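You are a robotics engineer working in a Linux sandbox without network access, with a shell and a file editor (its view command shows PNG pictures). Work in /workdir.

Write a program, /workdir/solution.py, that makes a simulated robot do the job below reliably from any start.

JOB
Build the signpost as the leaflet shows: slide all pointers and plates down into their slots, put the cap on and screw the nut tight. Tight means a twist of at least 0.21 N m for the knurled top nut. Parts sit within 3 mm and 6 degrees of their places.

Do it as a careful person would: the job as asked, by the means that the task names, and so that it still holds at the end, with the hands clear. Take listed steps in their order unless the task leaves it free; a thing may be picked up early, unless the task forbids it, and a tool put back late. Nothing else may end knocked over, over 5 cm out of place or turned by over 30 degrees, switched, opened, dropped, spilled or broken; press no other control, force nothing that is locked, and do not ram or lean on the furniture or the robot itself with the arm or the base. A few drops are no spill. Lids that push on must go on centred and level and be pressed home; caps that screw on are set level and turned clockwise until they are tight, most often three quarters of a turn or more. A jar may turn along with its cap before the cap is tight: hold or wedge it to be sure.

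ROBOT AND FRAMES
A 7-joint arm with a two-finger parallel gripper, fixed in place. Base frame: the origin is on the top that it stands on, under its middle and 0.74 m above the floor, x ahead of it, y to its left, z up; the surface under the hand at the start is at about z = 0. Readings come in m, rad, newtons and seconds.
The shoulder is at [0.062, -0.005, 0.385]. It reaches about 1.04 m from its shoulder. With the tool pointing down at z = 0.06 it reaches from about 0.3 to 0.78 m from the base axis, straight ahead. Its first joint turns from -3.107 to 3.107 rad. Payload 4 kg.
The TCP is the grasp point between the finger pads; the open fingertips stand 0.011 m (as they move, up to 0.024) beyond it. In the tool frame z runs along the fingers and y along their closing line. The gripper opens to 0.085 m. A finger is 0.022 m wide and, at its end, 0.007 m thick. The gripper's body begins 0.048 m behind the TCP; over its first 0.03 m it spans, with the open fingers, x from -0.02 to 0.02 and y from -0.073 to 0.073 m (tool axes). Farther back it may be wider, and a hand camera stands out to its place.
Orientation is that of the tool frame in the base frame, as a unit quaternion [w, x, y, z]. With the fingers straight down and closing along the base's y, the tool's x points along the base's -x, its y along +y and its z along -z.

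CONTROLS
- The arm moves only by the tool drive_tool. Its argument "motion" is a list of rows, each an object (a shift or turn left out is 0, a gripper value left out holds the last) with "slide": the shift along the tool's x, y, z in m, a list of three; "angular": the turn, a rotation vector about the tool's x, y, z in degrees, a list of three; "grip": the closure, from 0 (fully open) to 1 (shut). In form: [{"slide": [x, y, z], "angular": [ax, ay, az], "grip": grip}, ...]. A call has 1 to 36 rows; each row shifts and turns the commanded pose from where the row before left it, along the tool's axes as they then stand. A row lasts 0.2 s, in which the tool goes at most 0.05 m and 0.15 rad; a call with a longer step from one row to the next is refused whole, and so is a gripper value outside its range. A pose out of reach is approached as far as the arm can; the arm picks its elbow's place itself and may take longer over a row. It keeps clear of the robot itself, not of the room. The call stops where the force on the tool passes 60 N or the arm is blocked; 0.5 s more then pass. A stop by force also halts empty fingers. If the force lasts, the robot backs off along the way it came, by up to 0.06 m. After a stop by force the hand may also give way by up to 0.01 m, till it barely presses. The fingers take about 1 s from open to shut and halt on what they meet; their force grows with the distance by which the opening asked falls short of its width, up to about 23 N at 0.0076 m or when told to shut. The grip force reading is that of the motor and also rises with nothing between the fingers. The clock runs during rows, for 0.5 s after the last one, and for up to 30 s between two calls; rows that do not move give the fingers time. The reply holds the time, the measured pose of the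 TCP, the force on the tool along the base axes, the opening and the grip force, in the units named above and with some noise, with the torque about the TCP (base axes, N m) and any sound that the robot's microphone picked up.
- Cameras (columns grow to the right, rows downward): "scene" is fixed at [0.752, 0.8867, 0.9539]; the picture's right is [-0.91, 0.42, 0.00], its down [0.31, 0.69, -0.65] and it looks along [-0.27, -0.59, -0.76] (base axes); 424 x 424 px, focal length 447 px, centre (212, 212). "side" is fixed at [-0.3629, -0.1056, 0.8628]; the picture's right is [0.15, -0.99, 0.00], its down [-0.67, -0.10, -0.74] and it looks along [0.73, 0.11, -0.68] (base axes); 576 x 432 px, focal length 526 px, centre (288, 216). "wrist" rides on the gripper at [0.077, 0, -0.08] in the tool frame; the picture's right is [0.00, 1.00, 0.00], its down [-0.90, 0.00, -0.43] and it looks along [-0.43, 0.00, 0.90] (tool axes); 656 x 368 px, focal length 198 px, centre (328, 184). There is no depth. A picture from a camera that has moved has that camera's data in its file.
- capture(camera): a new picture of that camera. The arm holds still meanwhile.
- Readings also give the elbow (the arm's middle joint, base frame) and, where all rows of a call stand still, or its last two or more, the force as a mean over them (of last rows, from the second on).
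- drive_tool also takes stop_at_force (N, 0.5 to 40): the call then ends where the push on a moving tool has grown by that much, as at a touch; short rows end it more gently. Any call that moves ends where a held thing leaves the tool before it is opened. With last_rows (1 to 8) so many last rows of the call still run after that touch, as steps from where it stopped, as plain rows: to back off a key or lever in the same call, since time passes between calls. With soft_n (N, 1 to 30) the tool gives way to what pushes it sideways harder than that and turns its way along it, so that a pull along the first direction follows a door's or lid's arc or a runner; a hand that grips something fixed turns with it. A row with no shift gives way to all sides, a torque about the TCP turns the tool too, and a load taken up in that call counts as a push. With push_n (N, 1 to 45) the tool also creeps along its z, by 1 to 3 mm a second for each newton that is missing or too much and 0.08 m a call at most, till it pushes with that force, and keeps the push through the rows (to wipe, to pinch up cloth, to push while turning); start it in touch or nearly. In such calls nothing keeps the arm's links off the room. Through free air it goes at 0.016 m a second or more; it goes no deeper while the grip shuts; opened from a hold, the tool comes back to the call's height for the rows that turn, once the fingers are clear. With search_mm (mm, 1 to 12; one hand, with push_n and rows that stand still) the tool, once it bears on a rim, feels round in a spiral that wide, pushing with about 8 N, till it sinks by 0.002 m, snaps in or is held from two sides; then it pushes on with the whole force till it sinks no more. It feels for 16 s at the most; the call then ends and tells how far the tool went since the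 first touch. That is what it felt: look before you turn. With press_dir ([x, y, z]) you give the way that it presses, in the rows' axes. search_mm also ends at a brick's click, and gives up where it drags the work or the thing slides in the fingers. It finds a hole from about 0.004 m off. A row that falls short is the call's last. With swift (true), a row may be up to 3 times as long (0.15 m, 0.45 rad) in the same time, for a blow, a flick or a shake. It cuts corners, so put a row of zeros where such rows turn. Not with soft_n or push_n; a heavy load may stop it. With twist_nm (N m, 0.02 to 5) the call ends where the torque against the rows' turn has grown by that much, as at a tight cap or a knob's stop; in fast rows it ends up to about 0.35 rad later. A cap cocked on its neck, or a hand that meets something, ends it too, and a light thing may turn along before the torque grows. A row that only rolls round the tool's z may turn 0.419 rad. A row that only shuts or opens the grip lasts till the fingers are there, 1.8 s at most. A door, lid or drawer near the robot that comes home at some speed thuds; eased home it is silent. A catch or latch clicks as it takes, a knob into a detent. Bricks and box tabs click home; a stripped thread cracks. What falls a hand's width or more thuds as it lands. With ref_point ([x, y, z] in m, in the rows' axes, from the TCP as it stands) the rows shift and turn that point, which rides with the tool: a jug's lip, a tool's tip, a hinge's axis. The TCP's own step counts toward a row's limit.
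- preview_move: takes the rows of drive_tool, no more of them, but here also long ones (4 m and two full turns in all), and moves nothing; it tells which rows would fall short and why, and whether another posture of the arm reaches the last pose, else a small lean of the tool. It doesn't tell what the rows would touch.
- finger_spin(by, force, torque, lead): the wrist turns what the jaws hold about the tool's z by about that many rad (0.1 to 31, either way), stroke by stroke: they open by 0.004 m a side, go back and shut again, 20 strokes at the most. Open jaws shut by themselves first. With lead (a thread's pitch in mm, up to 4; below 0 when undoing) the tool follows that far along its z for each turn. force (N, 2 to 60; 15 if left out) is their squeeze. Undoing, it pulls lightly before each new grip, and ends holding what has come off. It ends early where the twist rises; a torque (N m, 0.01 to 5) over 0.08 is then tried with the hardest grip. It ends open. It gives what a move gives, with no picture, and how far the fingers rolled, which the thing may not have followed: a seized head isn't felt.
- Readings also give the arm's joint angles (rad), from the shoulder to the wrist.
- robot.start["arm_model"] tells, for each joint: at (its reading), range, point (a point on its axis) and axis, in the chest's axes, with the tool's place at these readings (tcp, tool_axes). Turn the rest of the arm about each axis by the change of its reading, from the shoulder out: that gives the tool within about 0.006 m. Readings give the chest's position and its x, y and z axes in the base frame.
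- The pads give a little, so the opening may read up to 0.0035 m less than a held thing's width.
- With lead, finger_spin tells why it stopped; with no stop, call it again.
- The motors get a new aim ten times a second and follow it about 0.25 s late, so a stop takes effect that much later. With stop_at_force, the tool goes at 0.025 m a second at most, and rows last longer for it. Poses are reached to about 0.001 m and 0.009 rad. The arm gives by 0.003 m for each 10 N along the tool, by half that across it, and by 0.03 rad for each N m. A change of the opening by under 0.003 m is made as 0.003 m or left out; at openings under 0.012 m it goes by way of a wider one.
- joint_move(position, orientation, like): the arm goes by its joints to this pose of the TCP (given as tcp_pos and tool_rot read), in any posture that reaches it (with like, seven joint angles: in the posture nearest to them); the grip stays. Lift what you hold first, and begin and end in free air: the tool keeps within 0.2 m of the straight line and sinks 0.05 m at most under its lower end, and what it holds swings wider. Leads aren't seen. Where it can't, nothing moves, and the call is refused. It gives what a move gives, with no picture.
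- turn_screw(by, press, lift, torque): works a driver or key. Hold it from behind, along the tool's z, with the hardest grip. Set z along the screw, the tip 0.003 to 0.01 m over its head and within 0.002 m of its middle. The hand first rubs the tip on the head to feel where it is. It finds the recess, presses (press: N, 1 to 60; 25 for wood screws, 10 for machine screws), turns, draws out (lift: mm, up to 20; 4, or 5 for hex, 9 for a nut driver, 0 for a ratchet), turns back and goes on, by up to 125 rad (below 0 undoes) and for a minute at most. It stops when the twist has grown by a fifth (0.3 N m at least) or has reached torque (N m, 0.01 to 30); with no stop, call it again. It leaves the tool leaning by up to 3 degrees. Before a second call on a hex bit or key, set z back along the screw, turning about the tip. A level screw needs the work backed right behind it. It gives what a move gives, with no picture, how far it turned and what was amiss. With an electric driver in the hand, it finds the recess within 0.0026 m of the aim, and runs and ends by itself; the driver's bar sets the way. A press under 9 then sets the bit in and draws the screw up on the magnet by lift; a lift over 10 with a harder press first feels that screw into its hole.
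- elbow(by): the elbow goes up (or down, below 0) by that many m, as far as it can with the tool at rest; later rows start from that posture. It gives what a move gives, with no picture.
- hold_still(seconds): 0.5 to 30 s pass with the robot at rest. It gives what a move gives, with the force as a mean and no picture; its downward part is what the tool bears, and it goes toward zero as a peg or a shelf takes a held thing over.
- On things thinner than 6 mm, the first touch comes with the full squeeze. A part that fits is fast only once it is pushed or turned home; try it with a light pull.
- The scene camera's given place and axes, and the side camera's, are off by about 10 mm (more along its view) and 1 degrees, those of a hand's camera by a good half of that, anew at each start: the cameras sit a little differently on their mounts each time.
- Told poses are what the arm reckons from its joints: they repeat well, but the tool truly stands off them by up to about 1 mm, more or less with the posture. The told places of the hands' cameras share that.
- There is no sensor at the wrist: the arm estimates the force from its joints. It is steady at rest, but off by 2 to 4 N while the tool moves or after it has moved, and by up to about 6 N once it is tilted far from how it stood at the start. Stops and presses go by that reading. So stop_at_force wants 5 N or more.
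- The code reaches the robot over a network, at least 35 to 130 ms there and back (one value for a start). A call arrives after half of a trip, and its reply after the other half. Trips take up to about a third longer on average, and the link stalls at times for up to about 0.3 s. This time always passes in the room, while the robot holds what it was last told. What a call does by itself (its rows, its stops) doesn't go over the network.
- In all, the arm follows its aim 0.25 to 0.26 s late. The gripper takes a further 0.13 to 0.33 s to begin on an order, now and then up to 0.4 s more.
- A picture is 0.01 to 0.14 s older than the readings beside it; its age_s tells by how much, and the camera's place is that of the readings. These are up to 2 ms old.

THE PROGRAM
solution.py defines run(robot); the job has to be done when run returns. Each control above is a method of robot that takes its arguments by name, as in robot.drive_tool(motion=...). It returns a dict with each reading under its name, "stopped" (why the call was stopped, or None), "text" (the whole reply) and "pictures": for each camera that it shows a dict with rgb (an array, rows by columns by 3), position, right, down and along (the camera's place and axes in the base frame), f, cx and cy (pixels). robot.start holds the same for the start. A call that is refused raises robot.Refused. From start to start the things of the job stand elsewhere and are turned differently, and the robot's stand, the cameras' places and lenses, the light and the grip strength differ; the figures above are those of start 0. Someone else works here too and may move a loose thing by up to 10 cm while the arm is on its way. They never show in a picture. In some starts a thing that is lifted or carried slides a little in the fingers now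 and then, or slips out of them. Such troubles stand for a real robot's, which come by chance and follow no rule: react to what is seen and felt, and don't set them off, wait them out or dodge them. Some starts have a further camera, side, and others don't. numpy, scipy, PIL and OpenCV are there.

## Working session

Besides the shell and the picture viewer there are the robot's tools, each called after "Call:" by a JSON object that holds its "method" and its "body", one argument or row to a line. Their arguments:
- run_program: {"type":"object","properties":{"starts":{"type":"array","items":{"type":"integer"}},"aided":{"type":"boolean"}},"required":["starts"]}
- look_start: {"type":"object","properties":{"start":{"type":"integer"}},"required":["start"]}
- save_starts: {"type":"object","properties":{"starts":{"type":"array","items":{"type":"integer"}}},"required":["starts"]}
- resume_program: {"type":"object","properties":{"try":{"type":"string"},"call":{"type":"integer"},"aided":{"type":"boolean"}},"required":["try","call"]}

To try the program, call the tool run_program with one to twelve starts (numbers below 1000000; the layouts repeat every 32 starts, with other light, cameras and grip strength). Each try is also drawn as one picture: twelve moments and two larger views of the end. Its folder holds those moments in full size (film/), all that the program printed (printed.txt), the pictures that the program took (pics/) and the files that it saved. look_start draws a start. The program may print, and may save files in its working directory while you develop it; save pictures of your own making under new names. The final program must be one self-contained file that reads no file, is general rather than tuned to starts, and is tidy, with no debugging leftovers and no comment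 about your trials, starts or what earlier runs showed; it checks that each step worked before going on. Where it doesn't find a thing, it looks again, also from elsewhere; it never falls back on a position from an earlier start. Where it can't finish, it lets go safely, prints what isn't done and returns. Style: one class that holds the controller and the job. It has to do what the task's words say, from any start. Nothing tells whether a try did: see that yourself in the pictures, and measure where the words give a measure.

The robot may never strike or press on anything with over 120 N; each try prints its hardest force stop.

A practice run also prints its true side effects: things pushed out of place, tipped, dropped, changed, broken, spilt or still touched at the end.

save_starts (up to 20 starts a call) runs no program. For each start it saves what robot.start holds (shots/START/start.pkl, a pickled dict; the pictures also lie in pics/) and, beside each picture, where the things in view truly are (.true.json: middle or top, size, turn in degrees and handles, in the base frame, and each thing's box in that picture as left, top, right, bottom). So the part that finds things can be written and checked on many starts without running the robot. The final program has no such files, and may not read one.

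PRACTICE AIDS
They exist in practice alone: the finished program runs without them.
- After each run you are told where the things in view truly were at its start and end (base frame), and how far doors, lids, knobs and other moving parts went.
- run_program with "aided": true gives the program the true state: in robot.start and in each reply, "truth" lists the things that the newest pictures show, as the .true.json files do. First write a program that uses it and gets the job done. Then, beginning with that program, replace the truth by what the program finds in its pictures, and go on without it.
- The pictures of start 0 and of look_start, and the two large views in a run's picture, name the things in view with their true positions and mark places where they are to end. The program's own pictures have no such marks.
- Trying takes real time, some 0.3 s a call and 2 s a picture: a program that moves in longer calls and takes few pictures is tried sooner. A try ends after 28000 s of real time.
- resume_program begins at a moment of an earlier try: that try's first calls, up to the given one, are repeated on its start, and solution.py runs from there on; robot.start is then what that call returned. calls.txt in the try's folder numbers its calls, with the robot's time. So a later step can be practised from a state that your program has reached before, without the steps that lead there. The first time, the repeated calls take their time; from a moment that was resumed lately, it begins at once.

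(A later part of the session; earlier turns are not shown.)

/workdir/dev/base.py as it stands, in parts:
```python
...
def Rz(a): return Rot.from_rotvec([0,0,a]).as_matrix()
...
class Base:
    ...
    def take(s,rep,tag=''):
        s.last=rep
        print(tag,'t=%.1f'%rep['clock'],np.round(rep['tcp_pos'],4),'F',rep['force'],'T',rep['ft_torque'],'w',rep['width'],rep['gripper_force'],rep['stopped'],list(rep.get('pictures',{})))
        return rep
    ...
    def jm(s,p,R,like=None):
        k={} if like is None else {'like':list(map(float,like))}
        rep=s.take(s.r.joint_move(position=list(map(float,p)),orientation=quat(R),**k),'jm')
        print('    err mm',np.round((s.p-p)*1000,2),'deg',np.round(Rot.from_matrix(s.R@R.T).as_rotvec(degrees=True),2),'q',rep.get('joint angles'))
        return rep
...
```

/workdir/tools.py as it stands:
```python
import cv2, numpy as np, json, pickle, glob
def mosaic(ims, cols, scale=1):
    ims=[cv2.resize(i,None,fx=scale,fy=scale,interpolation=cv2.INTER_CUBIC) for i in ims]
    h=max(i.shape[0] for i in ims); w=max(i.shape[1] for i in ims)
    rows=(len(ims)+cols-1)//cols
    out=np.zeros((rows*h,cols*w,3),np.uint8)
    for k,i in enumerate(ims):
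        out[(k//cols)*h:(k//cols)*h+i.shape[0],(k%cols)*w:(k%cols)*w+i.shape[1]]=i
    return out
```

View /workdir/tmp/a.png

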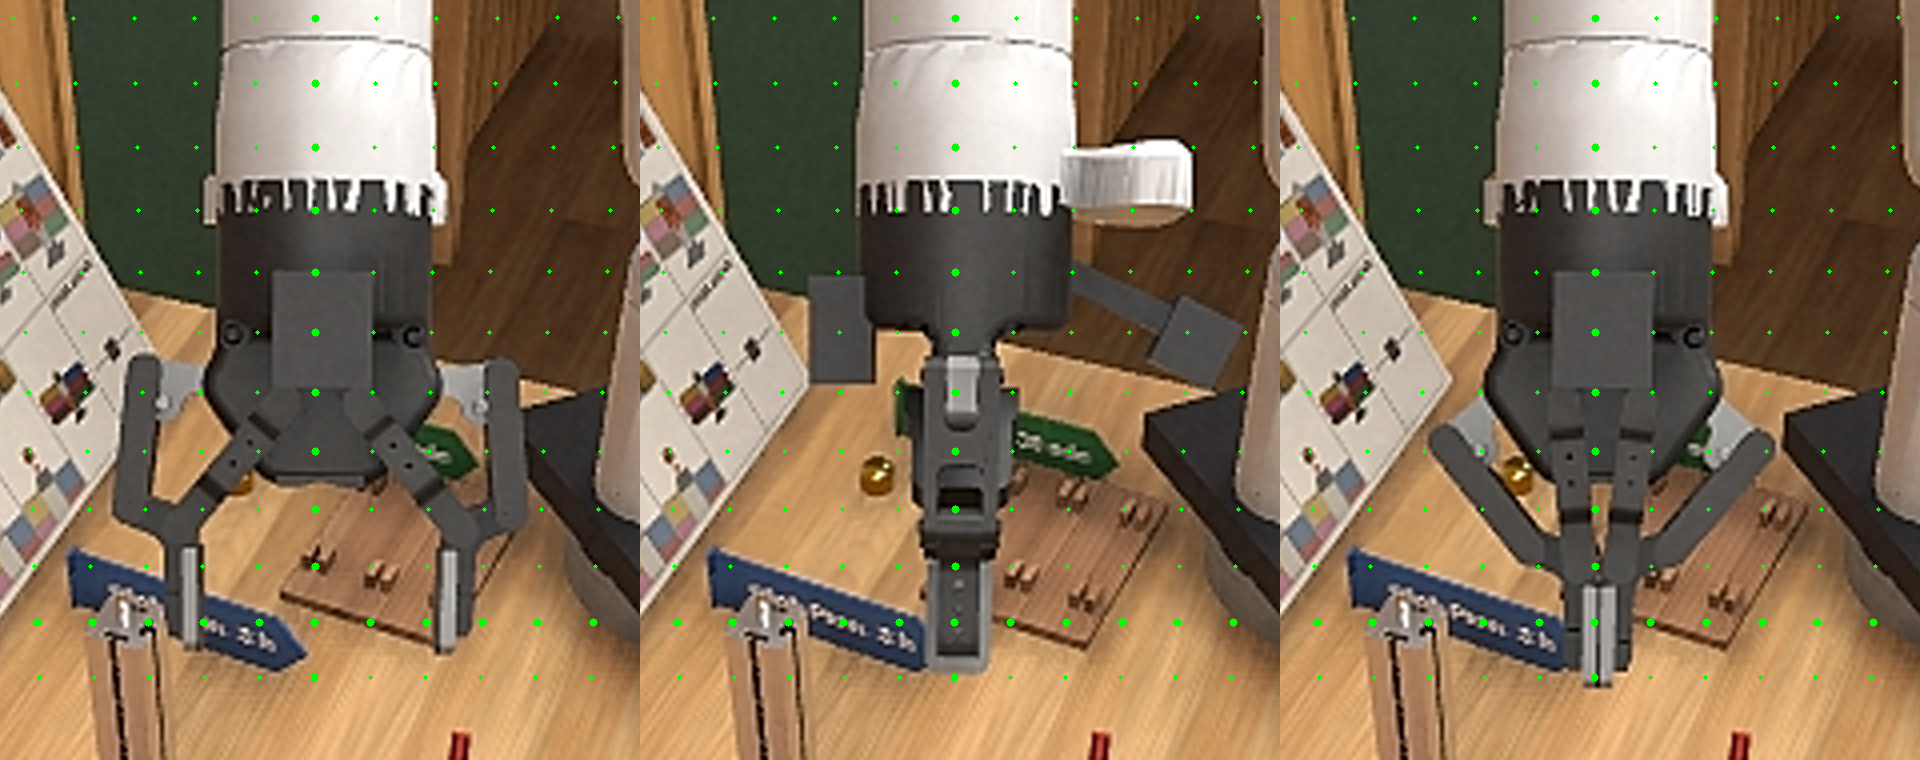

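```bash
cd /workdir; cat > dev/calib0.py <<'E'
import sys; sys.path.insert(0,'/workdir')
from tools import *
exec(open('/workdir/dev/base.py').read())
from scipy.optimize import least_squares
from scipy.ndimage import map_coordinates
L=pickle.load(open('runs/005_start0/log.pkl','rb'))
V=[L[i][1]['pictures']['wrist'] for i in range(14)]
def cam(c,h):
    R=np.c_[c['right'],c['down'],c['along']]; U,_,Vt=np.linalg.svd(R); R=U@Vt
    return c['position']+R@h[:3], R@Rot.from_rotvec(h[3:6]).as_matrix()
def proj(c,h,X):
    p,R=cam(c,h); d=(X-p)@R; xy=d[:,:2]/d[:,2:]
    if len(h)>6: xy=xy*(1+h[6]+h[7]*(xy**2).sum(1,keepdims=True))
    return xy*c['f']+[c['cx']-.5,c['cy']-.5]
names='H w cw c0 c1 nw B bh'.split()
d0=np.array([0.2,0.02,0.008,0.0105,0.016,0.003,0.045,0.006])
def edges(d):
    H,w,cw,c0,c1,nw,B,bh=d; E=[]
    for k in range(4):
        R=Rz(k*np.pi/2)
        if k==1: pts=[[(w,-w),(w,w)]]
        else: pts=[[(w,-w),(w,-nw),(c1,-nw),(c1,-cw),(c0,-cw),(c0,cw),(c1,cw),(c1,nw),(w,nw),(w,w)]]
        for pl in pts:
            for a,b in zip(pl,pl[1:]): E.append([R@[*a,H],R@[*b,H]])
    for k in range(4):
        R=Rz(k*np.pi/2); E.append([R@[B,-B,bh],R@[B,B,bh]])
    return np.array(E)
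E0=edges(d0); idx=[];ts=[]
for i,(a,b) in enumerate(E0):
    l=np.linalg.norm(b-a); n=max(1,int(l/(0.002 if l<.05 else .005))-1)
    for t in (np.arange(n)+1)/(n+1): idx.append(i); ts.append(t)
idx=np.array(idx); ts=np.array(ts)[:,None]
def pts(x):
    E=edges(x[11:19]); R=Rz(x[2]); X=(E[idx,0]*(1-ts)+E[idx,1]*ts)@R.T+[x[0],x[1],0]
    return X,(E[idx,1]-E[idx,0])@R.T
def measure(c,h,X,T,Lr):
    u=proj(c,h,X); t=proj(c,h,X+T*1e-3)-u; t/=np.linalg.norm(t,axis=1)[:,None]; n=t[:,::-1]*[1,-1]
    s=np.arange(-Lr-1,Lr+1.01,.25); P=u[:,None,None]+n[:,None,None]*s[None,:,None,None]+t[:,None,None]*np.array([-.7,0,.7])[None,None,:,None]
    im=c['rgb'].astype(np.float32)
    pr=cv2.remap(im,P.reshape(len(u),-1,2).astype(np.float32),None,cv2.INTER_CUBIC).reshape(len(u),len(s),3,3).mean(2)
    g=np.linalg.norm(pr[:,6:]-pr[:,:-6],axis=2); ss=s[3:-3]
    k=(g*np.exp(-.5*(ss/Lr)**2))[:,1:-1].argmax(1)+1
    r=np.arange(len(u)); a,b,cc=g[r,k-1],g[r,k],g[r,k+1]
    off=ss[k]+.25*np.clip(.5*(a-cc)/(a-2*b+cc-1e-6),-1,1)
    ok=(b>20)&(u[:,1]<205)&(u[:,1]>5)&(u[:,0]>5)&(u[:,0]<650)
    return u+n*off[:,None],n,ok
if __name__=='__main__':
    # seed from hand-picked stud foot
    ims=[]
    for c in V[:8]:
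        im=c['rgb'][...,::-1].copy(); u=proj(c,np.zeros(6),np.array([[0.505,0.118,0.2]]))[0]; print(u)
        ims.append(im[int(u[1])-60:int(u[1])+60,int(u[0])-60:int(u[0])+60]); 
    cv2.imwrite('tmp/a.png',mosaic(ims,4,4))
E
python3 dev/calib0.py
```

```text
[329.29702761 189.92062907]
[329.02683484 188.90681919]
[328.16530578 188.26007436]
[327.05504408 188.58287811]
[325.86487048 189.23860049]
[326.32985215 189.96914555]
[327.41581567 190.6513098 ]
[328.48174664 190.05259719]
```

View /workdir/tmp/a.png

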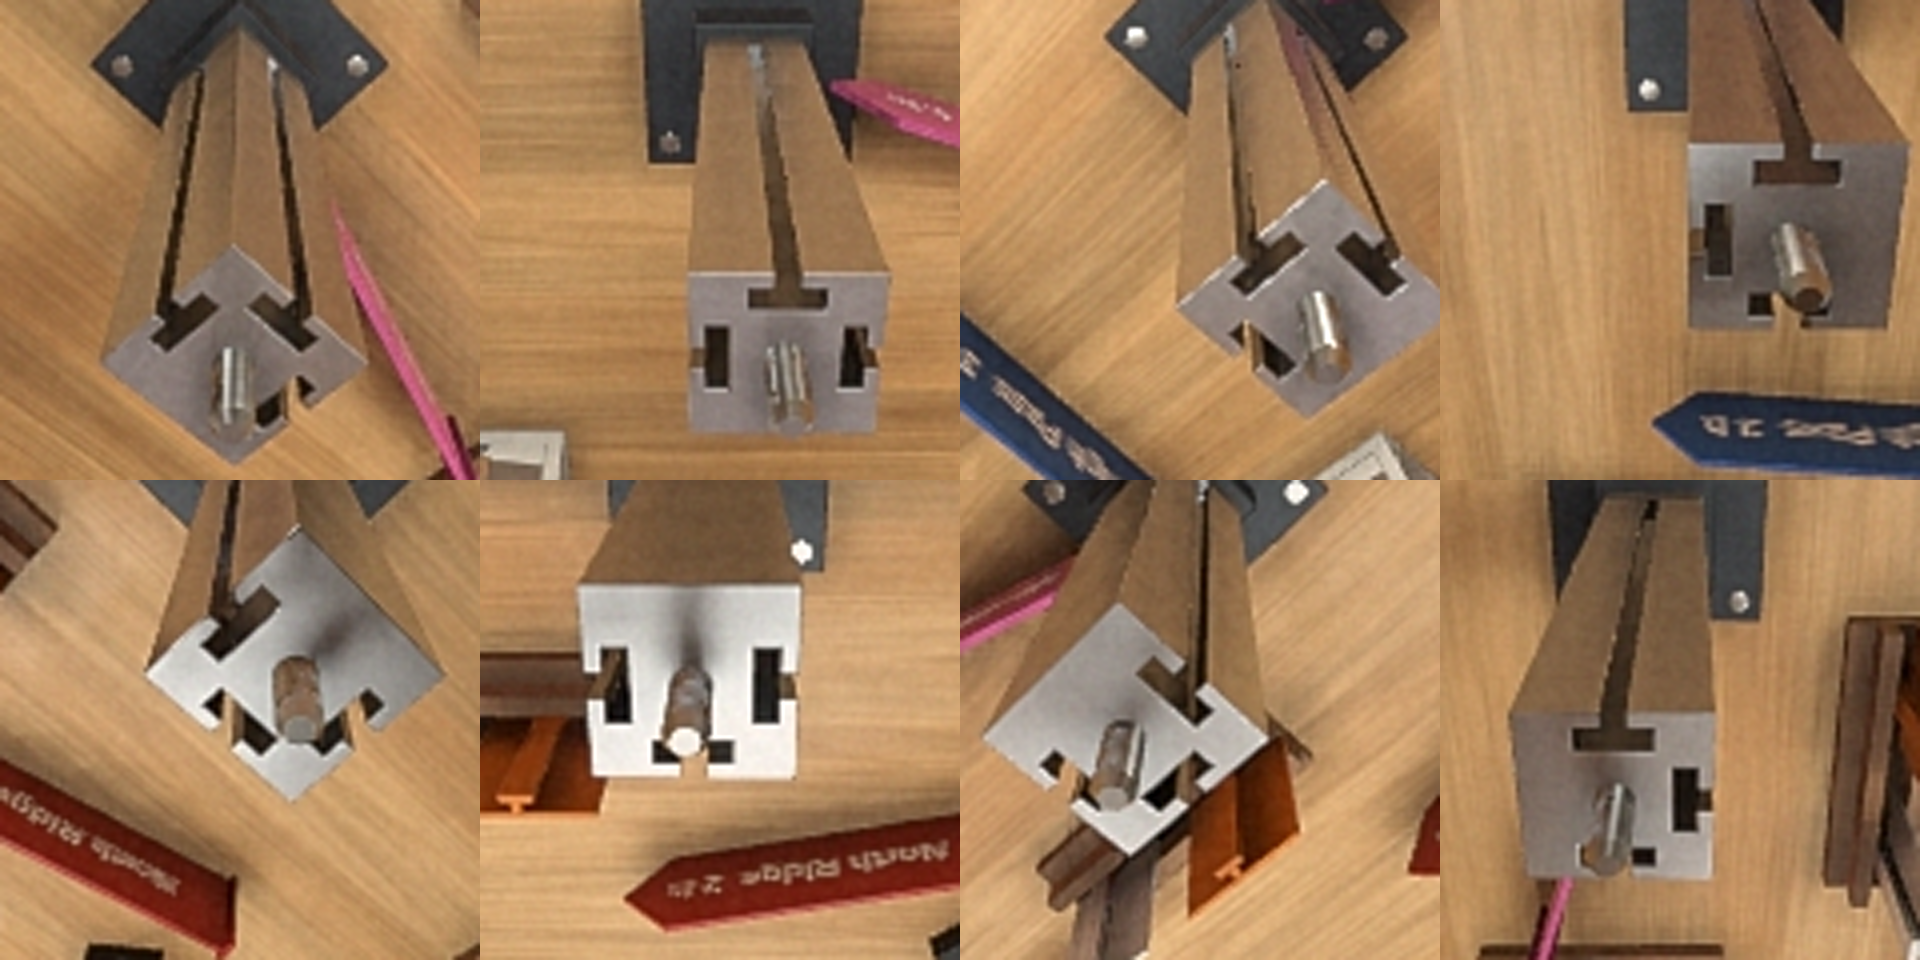

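```bash
cd /workdir; cat > dev/calib1.py <<'E'
exec(open('/workdir/dev/calib0.py').read().split("if __name__")[0])
obs={1:((269,128),[(210,272,1,-1),(409,272,-1,-1),(208,432,1,1),(397,432,-1,1)]),
5:((266,129),[(100,106,-1,1),(321,106,1,1),(114,298,-1,-1),(317,298,1,-1)]),
3:((267,128),[(250,143,-1,-1),(468,143,-1,1),(250,328,1,-1),(448,328,1,1)]),
7:((268,130),[(70,232,1,1),(275,232,1,-1),(88,397,-1,1),(274,397,-1,-1)])}
x=np.r_[0.505,0.118,np.radians(-135),np.zeros(8),d0]
def f(x):
    r=[]
    for v,(o,l) in obs.items():
        l=np.array(l,float); X=np.c_[l[:,2:]*x[12],np.full(4,x[11])]@Rz(x[2]).T+[x[0],x[1],0]
        r.append((proj(V[v],x[3:11],X)-(l[:,:2]/4+o-.5)).ravel())
    return np.r_[np.concatenate(r),x[3:6]/.006,x[6:9]/.01,x[9:11]*1e4,(x[12:]-d0[1:])/.001]
x=least_squares(f,x,x_scale=1e-3).x; print(np.round(x,4),np.abs(f(x)).max())
x=np.r_[x,np.zeros(14*6)]
def hv(x,v): 
    h=x[3:11].copy(); h[:6]+=x[19+6*v:25+6*v]; return h
for Lr in (4,3,2,1.5,1.2,1.2):
    X,T=pts(x); M=[measure(c,hv(x,v),X,T,Lr) for v,c in enumerate(V)]
    def g(x,prior=True):
        X,_=pts(x)
        r=[(((proj(c,hv(x,v),X)-u)*n).sum(1))[ok] for v,(c,(u,n,ok)) in enumerate(zip(V,M))]
        r=np.concatenate(r); r=np.sign(r)*np.sqrt(np.log1p((r/.3)**2))*.6
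        return np.r_[r,x[3:6]/.006,x[6:9]/.01,x[9:11]*(1e1 if Lr<2 else 1e4),(x[19:].reshape(-1,6)/np.r_[[.0004]*3,[.001]*3]).ravel()]
    x=least_squares(g,x,x_scale=1e-3,max_nfev=10).x
    print(Lr,'post',np.round(x[:2],4),np.degrees(x[2]).round(2),'h',np.round(x[3:6]*1e3,2),np.degrees(x[6:9]).round(2),x[9:11].round(4),dict(zip(names,np.round(x[11:19]*1e3,2).tolist())))
print(np.round(x[19:].reshape(-1,6)*np.r_[[1e3]*3,[57.3]*3],2))
X,_=pts(x); ims=[]
for v in (0,1,3,5,8,9,12,13):
    c=V[v]; u=proj(c,hv(x,v),X); m=np.int32(u[:-40].mean(0)); m=np.maximum(m,60)
    im=cv2.resize(c['rgb'][...,::-1][m[1]-60:m[1]+60,m[0]-60:m[0]+60],None,fx=4,fy=4,interpolation=cv2.INTER_CUBIC)
    for q in (u-m+60.5)*4: cv2.circle(im,tuple(np.int32(q)),1,(0,255,0),-1)
    ims.append(im)
cv2.imwrite('tmp/a.png',mosaic(ims,4,1))
pickle.dump(x,open('tmp/cal0.pkl','wb'))
E
python3 dev/calib1.py
```

```text
[ 5.2360e-01  1.1240e-01 -2.3523e+00 -3.4000e-03 -1.1000e-03 -9.0000e-04
 -2.0000e-03 -2.7000e-03 -4.0000e-04  0.0000e+00  0.0000e+00  2.1490e-01
  1.9700e-02  8.0000e-03  1.0500e-02  1.6000e-02  3.0000e-03  4.5000e-02
  6.0000e-03] 0.8633022008053217
4 post [0.5235 0.1126] -135.05 h [-2.7   0.16 -5.87] [-1.19 -0.35 -0.08] [0. 0.] {'H': 224.45, 'w': 19.42, 'cw': 7.65, 'c0': 11.29, 'c1': 16.22, 'nw': 2.67, 'B': 47.27, 'bh': 7.91}
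3 post [0.5229 0.1126] -134.9 h [-2.32  2.27 -3.29] [-0.7  -0.47 -0.17] [0. 0.] {'H': 225.39, 'w': 18.99, 'cw': 7.5, 'c0': 11.05, 'c1': 15.8, 'nw': 2.6, 'B': 48.23, 'bh': 2.05}
2 post [0.5228 0.1126] -134.96 h [-2.17  2.42 -3.13] [-0.68 -0.51 -0.11] [0. 0.] {'H': 225.53, 'w': 18.96, 'cw': 7.45, 'c0': 11.04, 'c1': 15.79, 'nw': 2.56, 'B': 48.19, 'bh': 2.27}
1.5 post [0.5228 0.1126] -134.96 h [-2.17  2.51 -3.33] [-0.66 -0.5  -0.12] [0.0014 0.    ] {'H': 225.55, 'w': 18.96, 'cw': 7.45, 'c0': 11.03, 'c1': 15.78, 'nw': 2.57, 'B': 48.17, 'bh': 2.16}
1.2 post [0.5228 0.1126] -134.96 h [-2.18  2.5  -3.32] [-0.65 -0.5  -0.12] [ 0.0014 -0.0001] {'H': 225.53, 'w': 18.96, 'cw': 7.45, 'c0': 11.04, 'c1': 15.78, 'nw': 2.56, 'B': 48.18, 'bh': 2.14}
1.2 post [0.5228 0.1126] -134.95 h [-2.18  2.5  -3.31] [-0.65 -0.5  -0.12] [ 0.0014 -0.0001] {'H': 225.53, 'w': 18.96, 'cw': 7.45, 'c0': 11.03, 'c1': 15.78, 'nw': 2.56, 'B': 48.18, 'bh': 2.14}
[[-0.12 -0.03 -0.08  0.02  0.01  0.01]
 [-0.09  0.25 -0.27  0.05 -0.    0.  ]
 [-0.03 -0.02 -0.02  0.02 -0.01 -0.01]
 [-0.17 -0.08  0.16 -0.03 -0.02 -0.  ]
 [-0.18  0.08 -0.15 -0.01  0.02  0.  ]
 [ 0.19 -0.16 -0.25 -0.01 -0.01 -0.01]
 [ 0.15 -0.05 -0.1  -0.01  0.    0.  ]
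 [ 0.06 -0.01  0.35 -0.06  0.01  0.  ]
 [ 0.14  0.01  0.07 -0.   -0.03 -0.01]
 [ 0.03  0.17  0.06 -0.01  0.01 -0.01]
 [-0.01 -0.23  0.1  -0.01  0.   -0.01]
 [ 0.04  0.05  0.05 -0.01  0.01 -0.  ]
 [ 0.01  0.17 -0.05  0.01 -0.   -0.  ]
 [-0.04 -0.14  0.11  0.04  0.01  0.02]]
```

View /workdir/tmp/a.png

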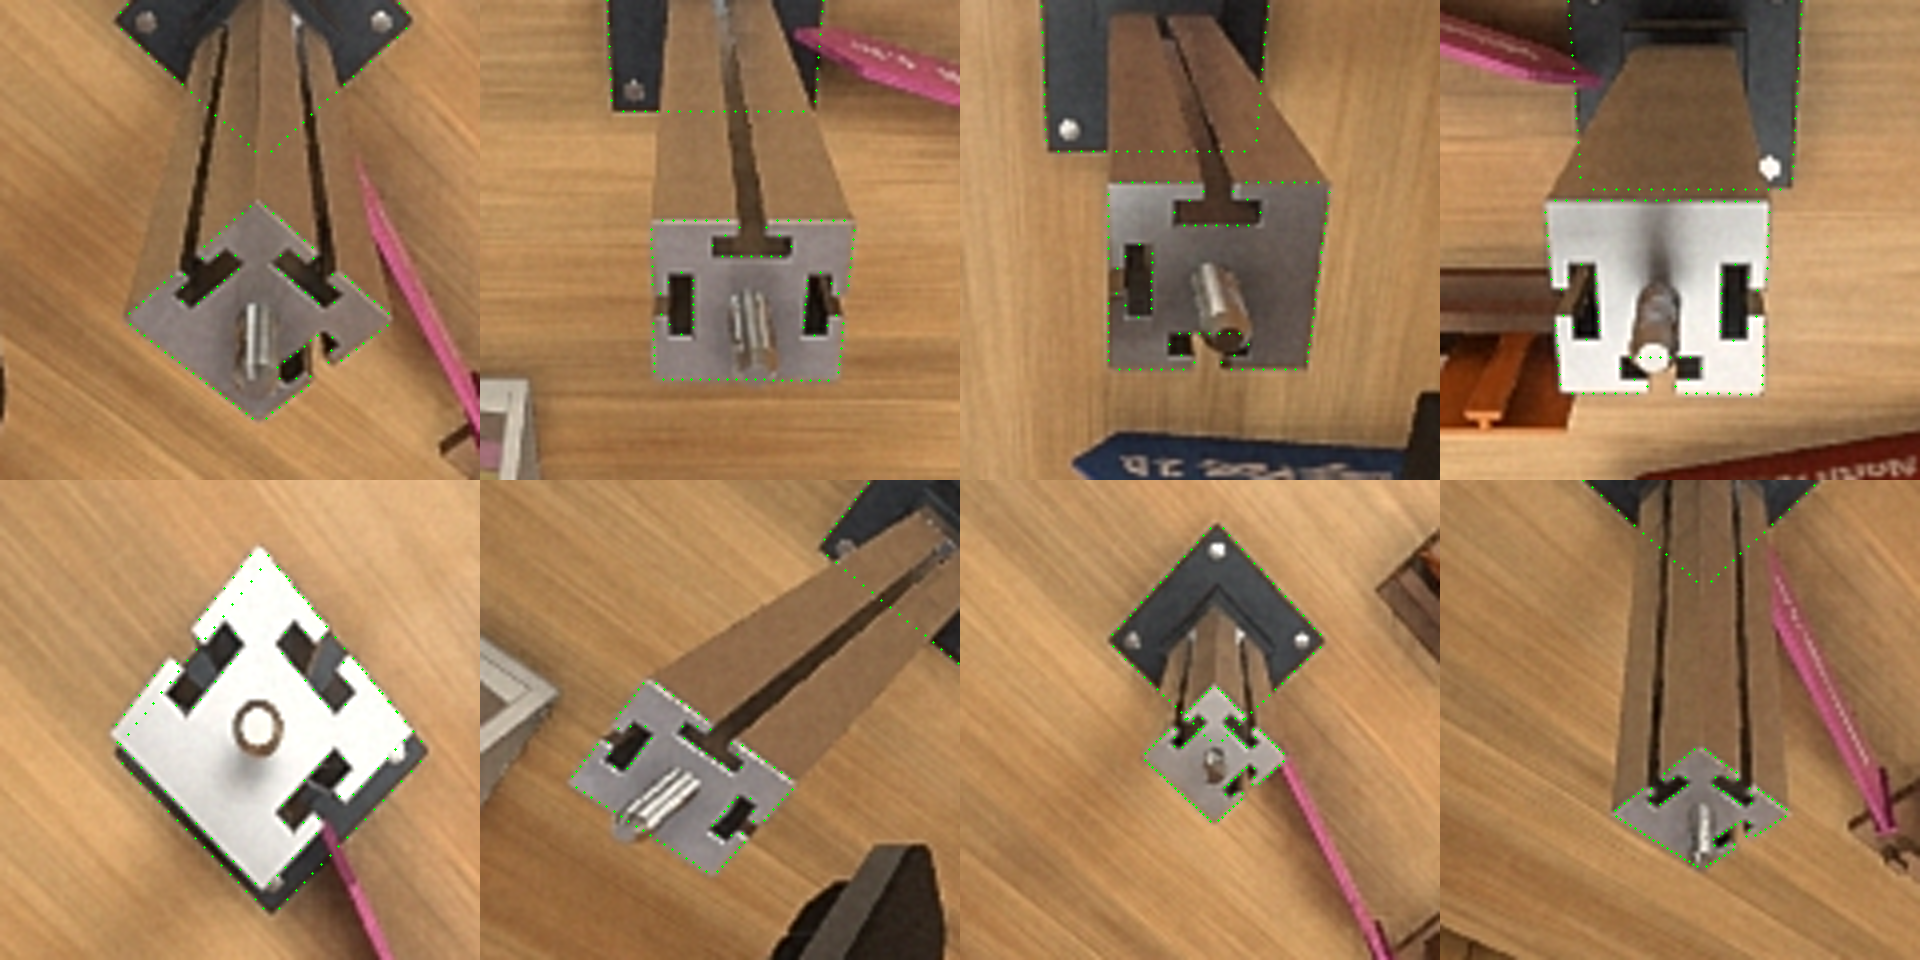

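```bash
cd /workdir; cat > dev/stand.py <<'E'
import sys; sys.path.insert(0,'/workdir')
from tools import *
def proj(c,X):
    d=np.array(X,float)-c['position']; z=d@c['along']; return np.stack([c['cx']+c['f']*(d@c['right'])/z,c['cy']+c['f']*(d@c['down'])/z],-1)
ims=[]
for s,cam in ((21,'scene'),(0,'side'),(29,'scene'),(5,'scene'),(32,'scene'),(3,'side')):
    c=pickle.load(open(f'shots/{s}/start.pkl','rb'))['pictures'][cam]
    im=cv2.resize(c['rgb'][...,::-1],None,fx=2,fy=2,interpolation=cv2.INTER_CUBIC)
    for x in np.arange(-0.2,0.201,0.05):
        for y in np.arange(-0.2,0.201,0.05):
            col=(0,0,255) if abs(y)<1e-6 and x>=0 else (0,255,0)
            if abs(x)<1e-6 and y>0: col=(255,200,0)
            cv2.circle(im,tuple(np.int32(proj(c,[x,y,0.1])*2)),2,col,-1)
    o=np.int32(proj(c,[0,0,0.1])*2)
    im=cv2.copyMakeBorder(im,400,400,400,400,cv2.BORDER_CONSTANT)
    ims.append(im[o[1]+100:o[1]+600,o[0]+120:o[0]+680])
cv2.imwrite('tmp/a.png',mosaic(ims,3,1))
E
python3 dev/stand.py
```

```text
(no output)
```

View /workdir/tmp/a.png

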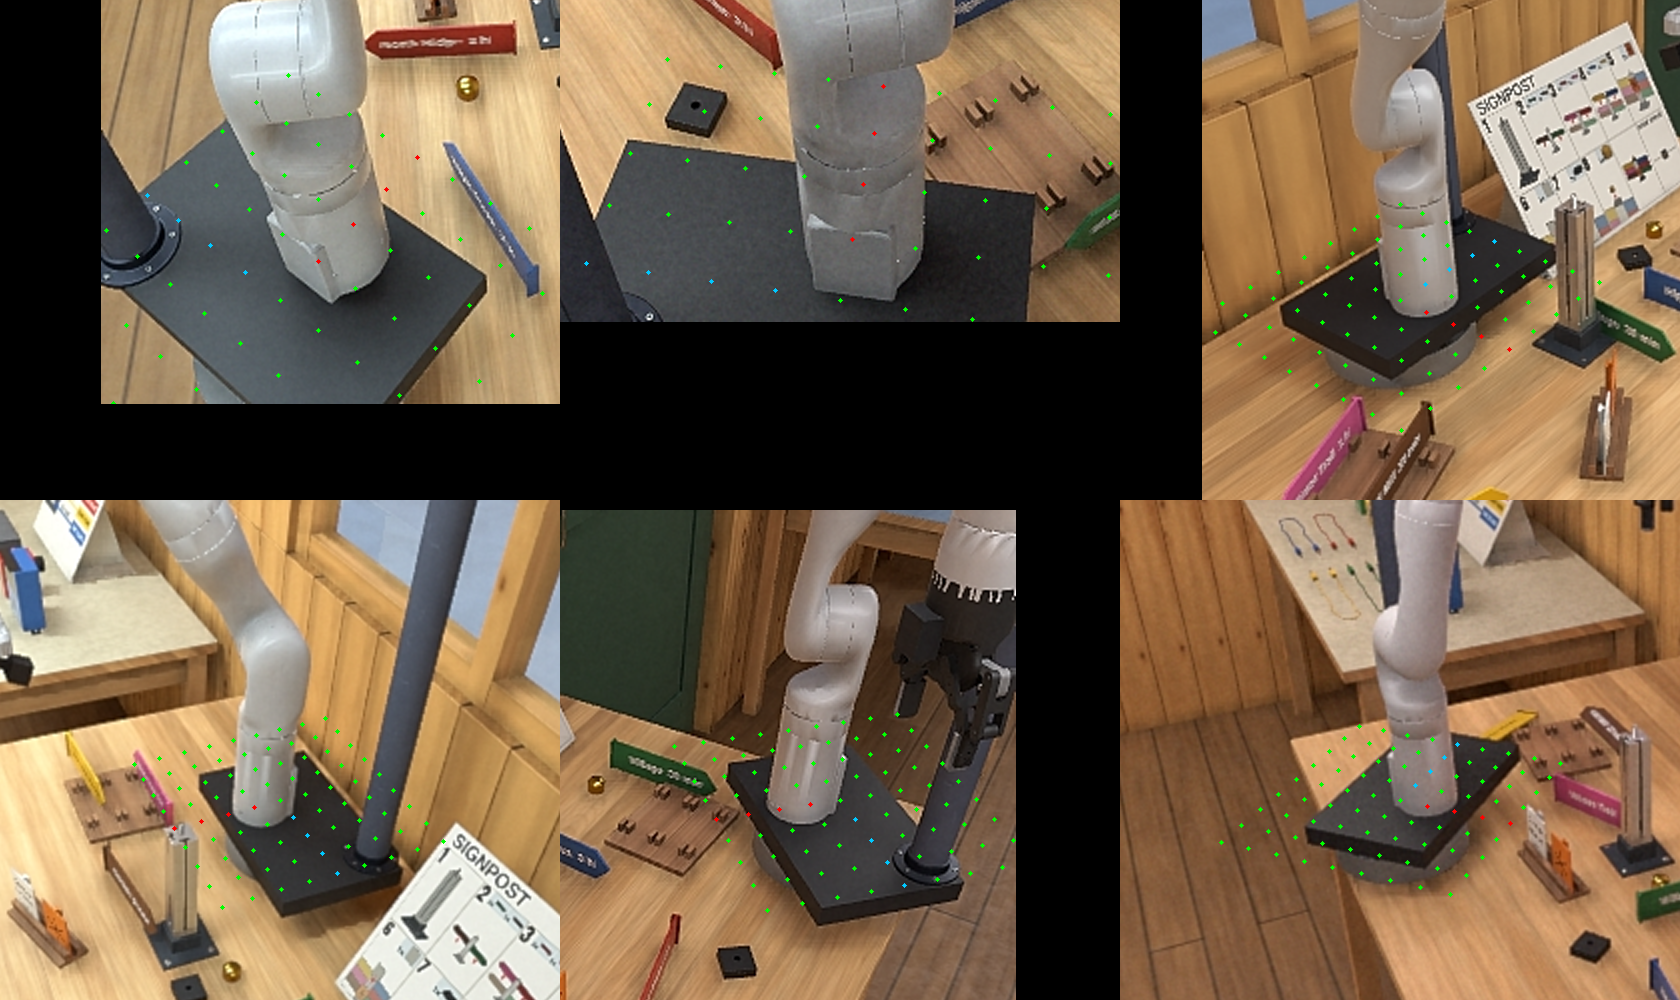

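```bash
cd /workdir; cat > dev/post0.py <<'E'
import sys; sys.path.insert(0,'/workdir')
from tools import *
def proj(c,X):
    d=np.array(X,float)-c['position']; z=d@c['along']; return np.stack([c['cx']-.5+c['f']*(d@c['right'])/z,c['cy']-.5+c['f']*(d@c['down'])/z],-1)
ims=[]
for s in range(32):
    d=pickle.load(open(f'shots/{s}/start.pkl','rb')); c=d['pictures']['wrist']
    ims.append(cv2.resize(c['rgb'][...,::-1],None,fx=.6,fy=.6,interpolation=cv2.INTER_AREA))
    R=np.c_[c['right'],c['down'],c['along']]
    if s<8: print(s,d['tcp_pos'],np.round(c['position']-d['tcp_pos'],4),c['along'],c['f'],c['rgb'].shape,d['pictures']['scene']['position'])
cv2.imwrite('tmp/a.png',mosaic(ims[:20],4,1))
E
python3 dev/post0.py
```

```text
0 [0.3983, 0.2296, 0.505] [-0.0774 -0.0012  0.0796] [ 4.300e-01  2.000e-04 -9.028e-01] 198.1 (368, 656, 3) [0.752  0.8867 0.9539]
1 [0.3967, 0.2353, 0.5127] [-0.0781 -0.0009  0.0793] [ 4.327e-01  5.000e-04 -9.016e-01] 198.1 (368, 656, 3) [ 1.0999 -0.3257  0.8133]
2 [0.1489, 0.3997, 0.4913] [-0.076  -0.0006  0.0799] [ 0.4288  0.0011 -0.9034] 198.1 (368, 656, 3) [0.9336 1.1357 0.7866]
3 [0.3499, 0.2982, 0.5151] [-0.0766 -0.0012  0.0797] [ 0.4317 -0.0015 -0.902 ] 198.1 (368, 656, 3) [ 0.6878 -0.8105  0.7794]
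4 [0.2206, 0.3049, 0.4719] [-0.0784 -0.0002  0.0793] [ 0.4302  0.001  -0.9027] 198.1 (368, 656, 3) [ 0.8079 -0.4195  1.3235]
5 [0.5254, 0.1386, 0.4066] [-0.0781  0.      0.0796] [ 4.290e-01  5.000e-04 -9.033e-01] 198.1 (368, 656, 3) [0.5697 0.9637 0.9643]
6 [0.3763, -0.0012, 0.5] [-0.0766 -0.0014  0.0797] [ 0.4309  0.003  -0.9024] 198.1 (368, 656, 3) [ 1.2719 -0.2019  0.7944]
7 [0.2971, -0.3505, 0.4104] [-0.0743 -0.001   0.0729] [ 4.304e-01 -4.000e-04 -9.026e-01] 198.1 (368, 656, 3) [-0.4766 -1.1396  0.9343]
```

View /workdir/tmp/a.png

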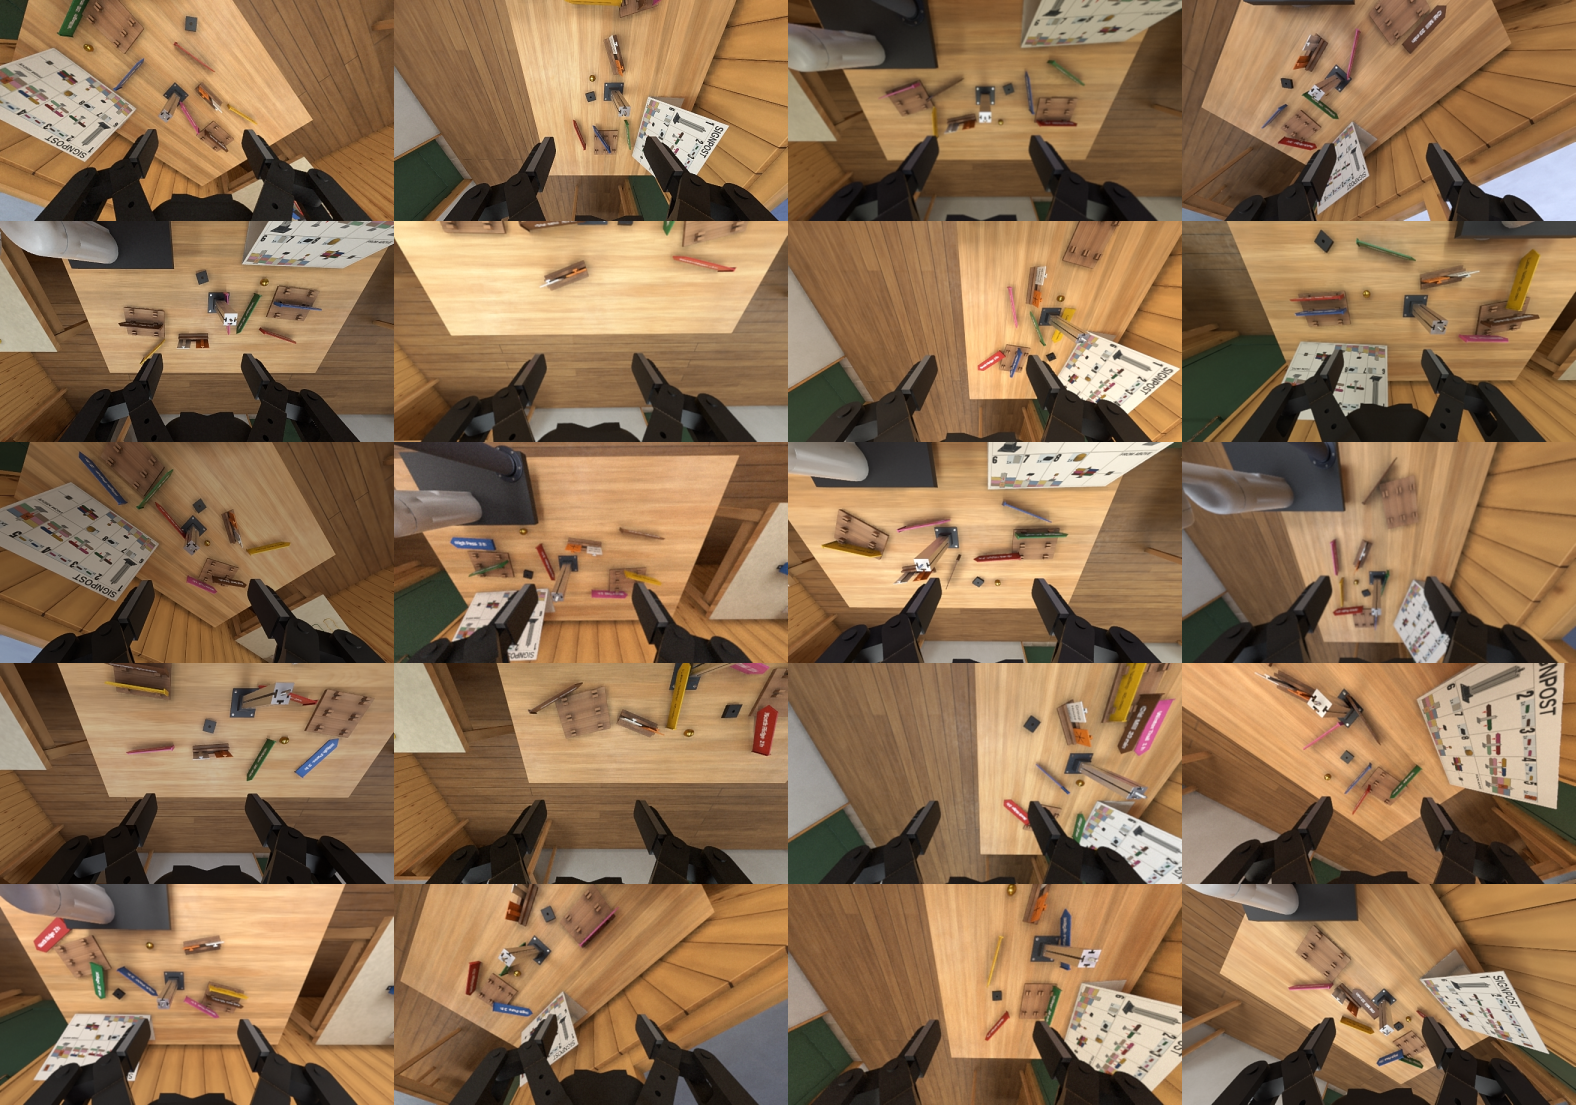

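```bash
cd /workdir; mkdir -p src; cat > src/a_geom.py <<'E'
"""Build the signpost of the leaflet: six pointers, two plates, the cap and the nut."""
from types import SimpleNamespace

import cv2
import numpy as np
from scipy.optimize import least_squares
from scipy.spatial import ConvexHull
from scipy.spatial.transform import Rotation

# ---------------------------------------------------------------- poses (4 x 4 matrices)

UP = np.array([0.0, 0.0, 1.0])


def shift(x=0.0, y=0.0, z=0.0):
    pose = np.eye(4)
    pose[:3, 3] = x, y, z
    return pose


def spin(vector):
    """The turn by a rotation vector (rad)."""
    pose = np.eye(4)
    pose[:3, :3] = cv2.Rodrigues(np.asarray(vector, float))[0]
    return pose


def turn(axis, degrees):
    return spin(np.radians(degrees) * np.eye(3)['xyz'.index(axis)])


def nudge(step):
    """The pose of a small step: three shifts, then a rotation vector."""
    return shift(*step[:3]) @ spin(step[3:6])


def step_of(pose):
    return np.r_[pose[:3, 3], Rotation.from_matrix(pose[:3, :3]).as_rotvec()]


def inverse(pose):
    return np.linalg.inv(pose)


def apply(pose, points):
    return np.asarray(points, float) @ pose[:3, :3].T + pose[:3, 3]


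def unit(vectors):
    return vectors / np.maximum(np.linalg.norm(vectors, axis=-1, keepdims=True), 1e-12)


def frame(axes, place):
    """The pose with these three (rounded) axes at this place."""
    u, _, vt = np.linalg.svd(np.array(axes, float).T)
    pose = shift(*place)
    pose[:3, :3] = u @ vt
    return pose


def heading(pose):
    """Where the pose's x axis points, in degrees about the vertical."""
    return np.degrees(np.arctan2(pose[1, 0], pose[0, 0]))


def angle_between(a, b):
    return np.degrees(np.arccos(np.clip(np.dot(a, b), -1, 1)))


# ---------------------------------------------------------------- shapes (unions of convex pieces)

def prism(outline, axis, low, high):
    """An outline drawn out along an axis (0, 1, 2); all in mm. Gives its corners and edges in m."""
    rings = [np.insert(np.array(outline, float), axis, level, axis=1) / 1000 for level in (low, high)]
    edges = [(a, b) for ring in rings for a, b in zip(ring, np.roll(ring, -1, axis=0))]
    return np.vstack(rings), edges + list(zip(*rings))


def block(x0, x1, y0, y1, z0, z1):
    return prism([(x0, y0), (x1, y0), (x1, y1), (x0, y1)], 2, z0, z1)


def lathe(profile, sides=16):
    """A convex body turned about z, from (radius, z) pairs in mm."""
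    angles = np.arange(sides) * 2 * np.pi / sides
    rings = [np.c_[r * np.cos(angles), r * np.sin(angles), np.full(sides, z)] / 1000 for r, z in profile]
    return np.vstack(rings), []


def edge_points(edges, spacing, most):
    """Points along edges, with the edges' directions."""
    points, along = [np.empty((0, 3))], [np.empty((0, 3))]
    for a, b in edges:
        count = int(np.clip(np.linalg.norm(b - a) / spacing, 1, most))
        points.append(a + np.outer((np.arange(count) + 1) / (count + 1), b - a))
        along.append(np.tile(unit(b - a), (count, 1)))
    return np.vstack(points), np.vstack(along)


def solid(*pieces, edges=None, spacing=0.003, most=14):
    """A shape: the corners and faces of its pieces, and points on those edges that can show."""
    hulls = [np.unique(ConvexHull(corners).equations.round(7), axis=0) for corners, _ in pieces]
    size = max(map(len, hulls))
    faces = np.array([np.vstack([h, np.tile(h[0], (size - len(h), 1))]) for h in hulls])
    points, along = edge_points(edges or [e for _, own in pieces for e in own], spacing, most)
    if edges is None:
        free = ((points @ faces[..., :3].transpose(0, 2, 1) + faces[:, None, :, 3]).max(2) < 1e-5).sum(0) < 2
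        points, along = points[free], along[free]
    return SimpleNamespace(corners=[c for c, _ in pieces], faces=faces, points=points, along=along)


def blocked(shape, pose, eye, points, reach):
    """Which sight lines from the eye to the points meet the shape, within that share of their length."""
    local = inverse(pose)
    eye = apply(local, eye)
    rate = (apply(local, points) - eye) @ shape.faces[..., :3].transpose(0, 2, 1)
    height = (shape.faces[..., :3] @ eye + shape.faces[..., 3])[:, None, :]
    at = -height / np.where(np.abs(rate) < 1e-12, 1e-12, rate)
    enter = np.where(rate <= -1e-12, at, 0).max(2)
    leave = np.where(rate > -1e-12, at, np.inf).min(2)
    return ((enter < leave) & (enter < reach)).any(0)
E
cat > dev/post1.py <<'E'
import sys; sys.path.insert(0,'/workdir')
from tools import *
exec(open('src/a_geom.py').read())
def mk(c):
    v=SimpleNamespace(rgb=c['rgb'].astype(np.float32),pose=frame([c['right'],c['down'],c['along']],c['position']),f=c['f'],c=np.array([c['cx']-.5,c['cy']-.5]))
    L=np.log(v.rgb+8); wood=(L[...,0]-L[...,1]>0.1)&(L[...,1]-L[...,2]>0.15)&(v.rgb[...,1]>50)
    w=L[wood]; ref=np.median(w[w[:,1]>np.median(w[:,1])],0); v.ref=ref
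    D=L-ref; v.feat=np.dstack([D[...,0]-D[...,1],D[...,2]-D[...,1],D[...,1]])
    v.dark=np.clip((-v.feat[...,2]-0.2)/0.3,0,1)*np.clip((v.feat[...,1]-v.feat[...,0]-0.4)/0.2,0,1)*np.clip((1.25-(v.feat[...,1]-v.feat[...,0]))/0.2,0,1)
    v.gray=np.clip((v.feat[...,2]+0.7)/0.3,0,1)*np.clip((v.feat[...,1]-v.feat[...,0]-0.2)/0.2,0,1)
    return v
def proj(v,X):
    d=apply(inverse(v.pose),X); return d[...,:2]/np.maximum(d[...,2:],1e-3)*v.f+v.c
def warp(v,im,G,z):
    X=np.dstack([G,np.full(G.shape[:2],z)]); return cv2.remap(im,proj(v,X).astype(np.float32),None,cv2.INTER_LINEAR)
xs=np.arange(-0.1,0.9,.005); ys=np.arange(-0.7,0.8,.005); G=np.dstack(np.meshgrid(xs,ys))
def ring(a,b):
    r=np.hypot(*np.meshgrid(*[np.arange(-20,21)*.005]*2)); k=((r>=a)&(r<b)).astype(np.float32); return k/k.sum()
ims=[]; out={}
for s in range(32):
    d=pickle.load(open(f'shots/{s}/start.pkl','rb')); o=[]
    for cam in ('wrist','scene'):
        v=mk(d['pictures'][cam])
        D=warp(v,v.dark,G,0.008); f=lambda im,a,b: cv2.filter2D(im,-1,ring(a,b))
        S=f(D,0.02,0.05)-1.5*f(D,0.07,0.09)
        W=warp(v,v.gray,G,0.226); top=f(W,0,0.018)-f(W,0.03,0.05)
        S=np.clip(S,0,1)*(0.3+np.clip(cv2.dilate(top,np.ones((3,3))),0,1))
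        k=np.unravel_index(S.argmax(),S.shape); o.append((G[k].round(3),round(float(S[k]),2)))
    print(s,o); out[s]=o
pickle.dump(out,open('tmp/post_coarse.pkl','wb'))
E
python3 dev/post1.py
```

```text
0 [(array([0.51, 0.12]), 0.63), (array([0.515, 0.105]), 0.49)]
1 [(array([0.495, 0.35 ]), 0.63), (array([0.505, 0.37 ]), 0.68)]
2 [(array([0.265, 0.4  ]), 0.64), (array([0.27 , 0.425]), 0.63)]
3 [(array([0.385, 0.095]), 0.68), (array([0.39, 0.07]), 0.71)]
4 [(array([0.26, 0.4 ]), 0.38), (array([0.265, 0.405]), 0.54)]
5 [(array([0.28, 0.14]), 0.01), (array([0.25, 0.16]), 0.56)]
6 [(array([0.49, 0.33]), 0.55), (array([0.51 , 0.325]), 0.55)]
7 [(array([ 0.34 , -0.205]), 0.56), (array([ 0.375, -0.155]), 0.67)]
8 [(array([ 0.45 , -0.025]), 0.6), (array([ 0.45 , -0.045]), 0.43)]
9 [(array([0.355, 0.29 ]), 0.47), (array([0.365, 0.3  ]), 0.24)]
10 [(array([0.305, 0.205]), 0.56), (array([0.34, 0.19]), 0.41)]
11 [(array([0.505, 0.35 ]), 0.86), (array([0.495, 0.38 ]), 0.6)]
12 [(array([0.255, 0.155]), 0.55), (array([0.245, 0.13 ]), 0.47)]
13 [(array([0.27, 0.3 ]), 0.06), (array([0.02 , 0.385]), 0.14)]
14 [(array([0.555, 0.3  ]), 0.65), (array([0.535, 0.295]), 0.58)]
15 [(array([0.395, 0.095]), 0.32), (array([0.405, 0.09 ]), 0.49)]
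16 [(array([0.335, 0.19 ]), 0.56), (array([0.32, 0.21]), 0.55)]
17 [(array([ 0.39, -0.38]), 0.64), (array([ 0.375, -0.395]), 0.6)]
18 [(array([0.445, 0.3  ]), 0.62), (array([0.45, 0.3 ]), 0.39)]
19 [(array([0.46, 0.31]), 0.65), (array([0.47, 0.3 ]), 0.54)]
20 [(array([0.5 , 0.34]), 0.66), (array([0.53, 0.33]), 0.18)]
21 [(array([0.525, 0.045]), 0.53), (array([0.55 , 0.025]), 0.84)]
22 [(array([0.26 , 0.405]), 0.61), (array([0.215, 0.445]), 0.39)]
23 [(array([0.21 , 0.105]), 0.63), (array([0.225, 0.1  ]), 0.29)]
24 [(array([0.265, 0.3  ]), 0.58), (array([0.325, 0.275]), 0.18)]
25 [(array([ 0.455, -0.025]), 0.71), (array([ 0.43 , -0.015]), 0.65)]
26 [(array([0.5  , 0.345]), 0.75), (array([-0.1 ,  0.21]), 0.66)]
27 [(array([ 0.49 , -0.335]), 0.32), (array([ 0.5 , -0.33]), 0.38)]
28 [(array([0.545, 0.245]), 0.57), (array([0.55 , 0.215]), 0.49)]
29 [(array([0.36 , 0.285]), 0.06), (array([0.18, 0.19]), 0.23)]
30 [(array([0.265, 0.195]), 0.65), (array([0.265, 0.225]), 0.62)]
31 [(array([0.535, 0.24 ]), 0.54), (array([0.535, 0.245]), 0.62)]
```

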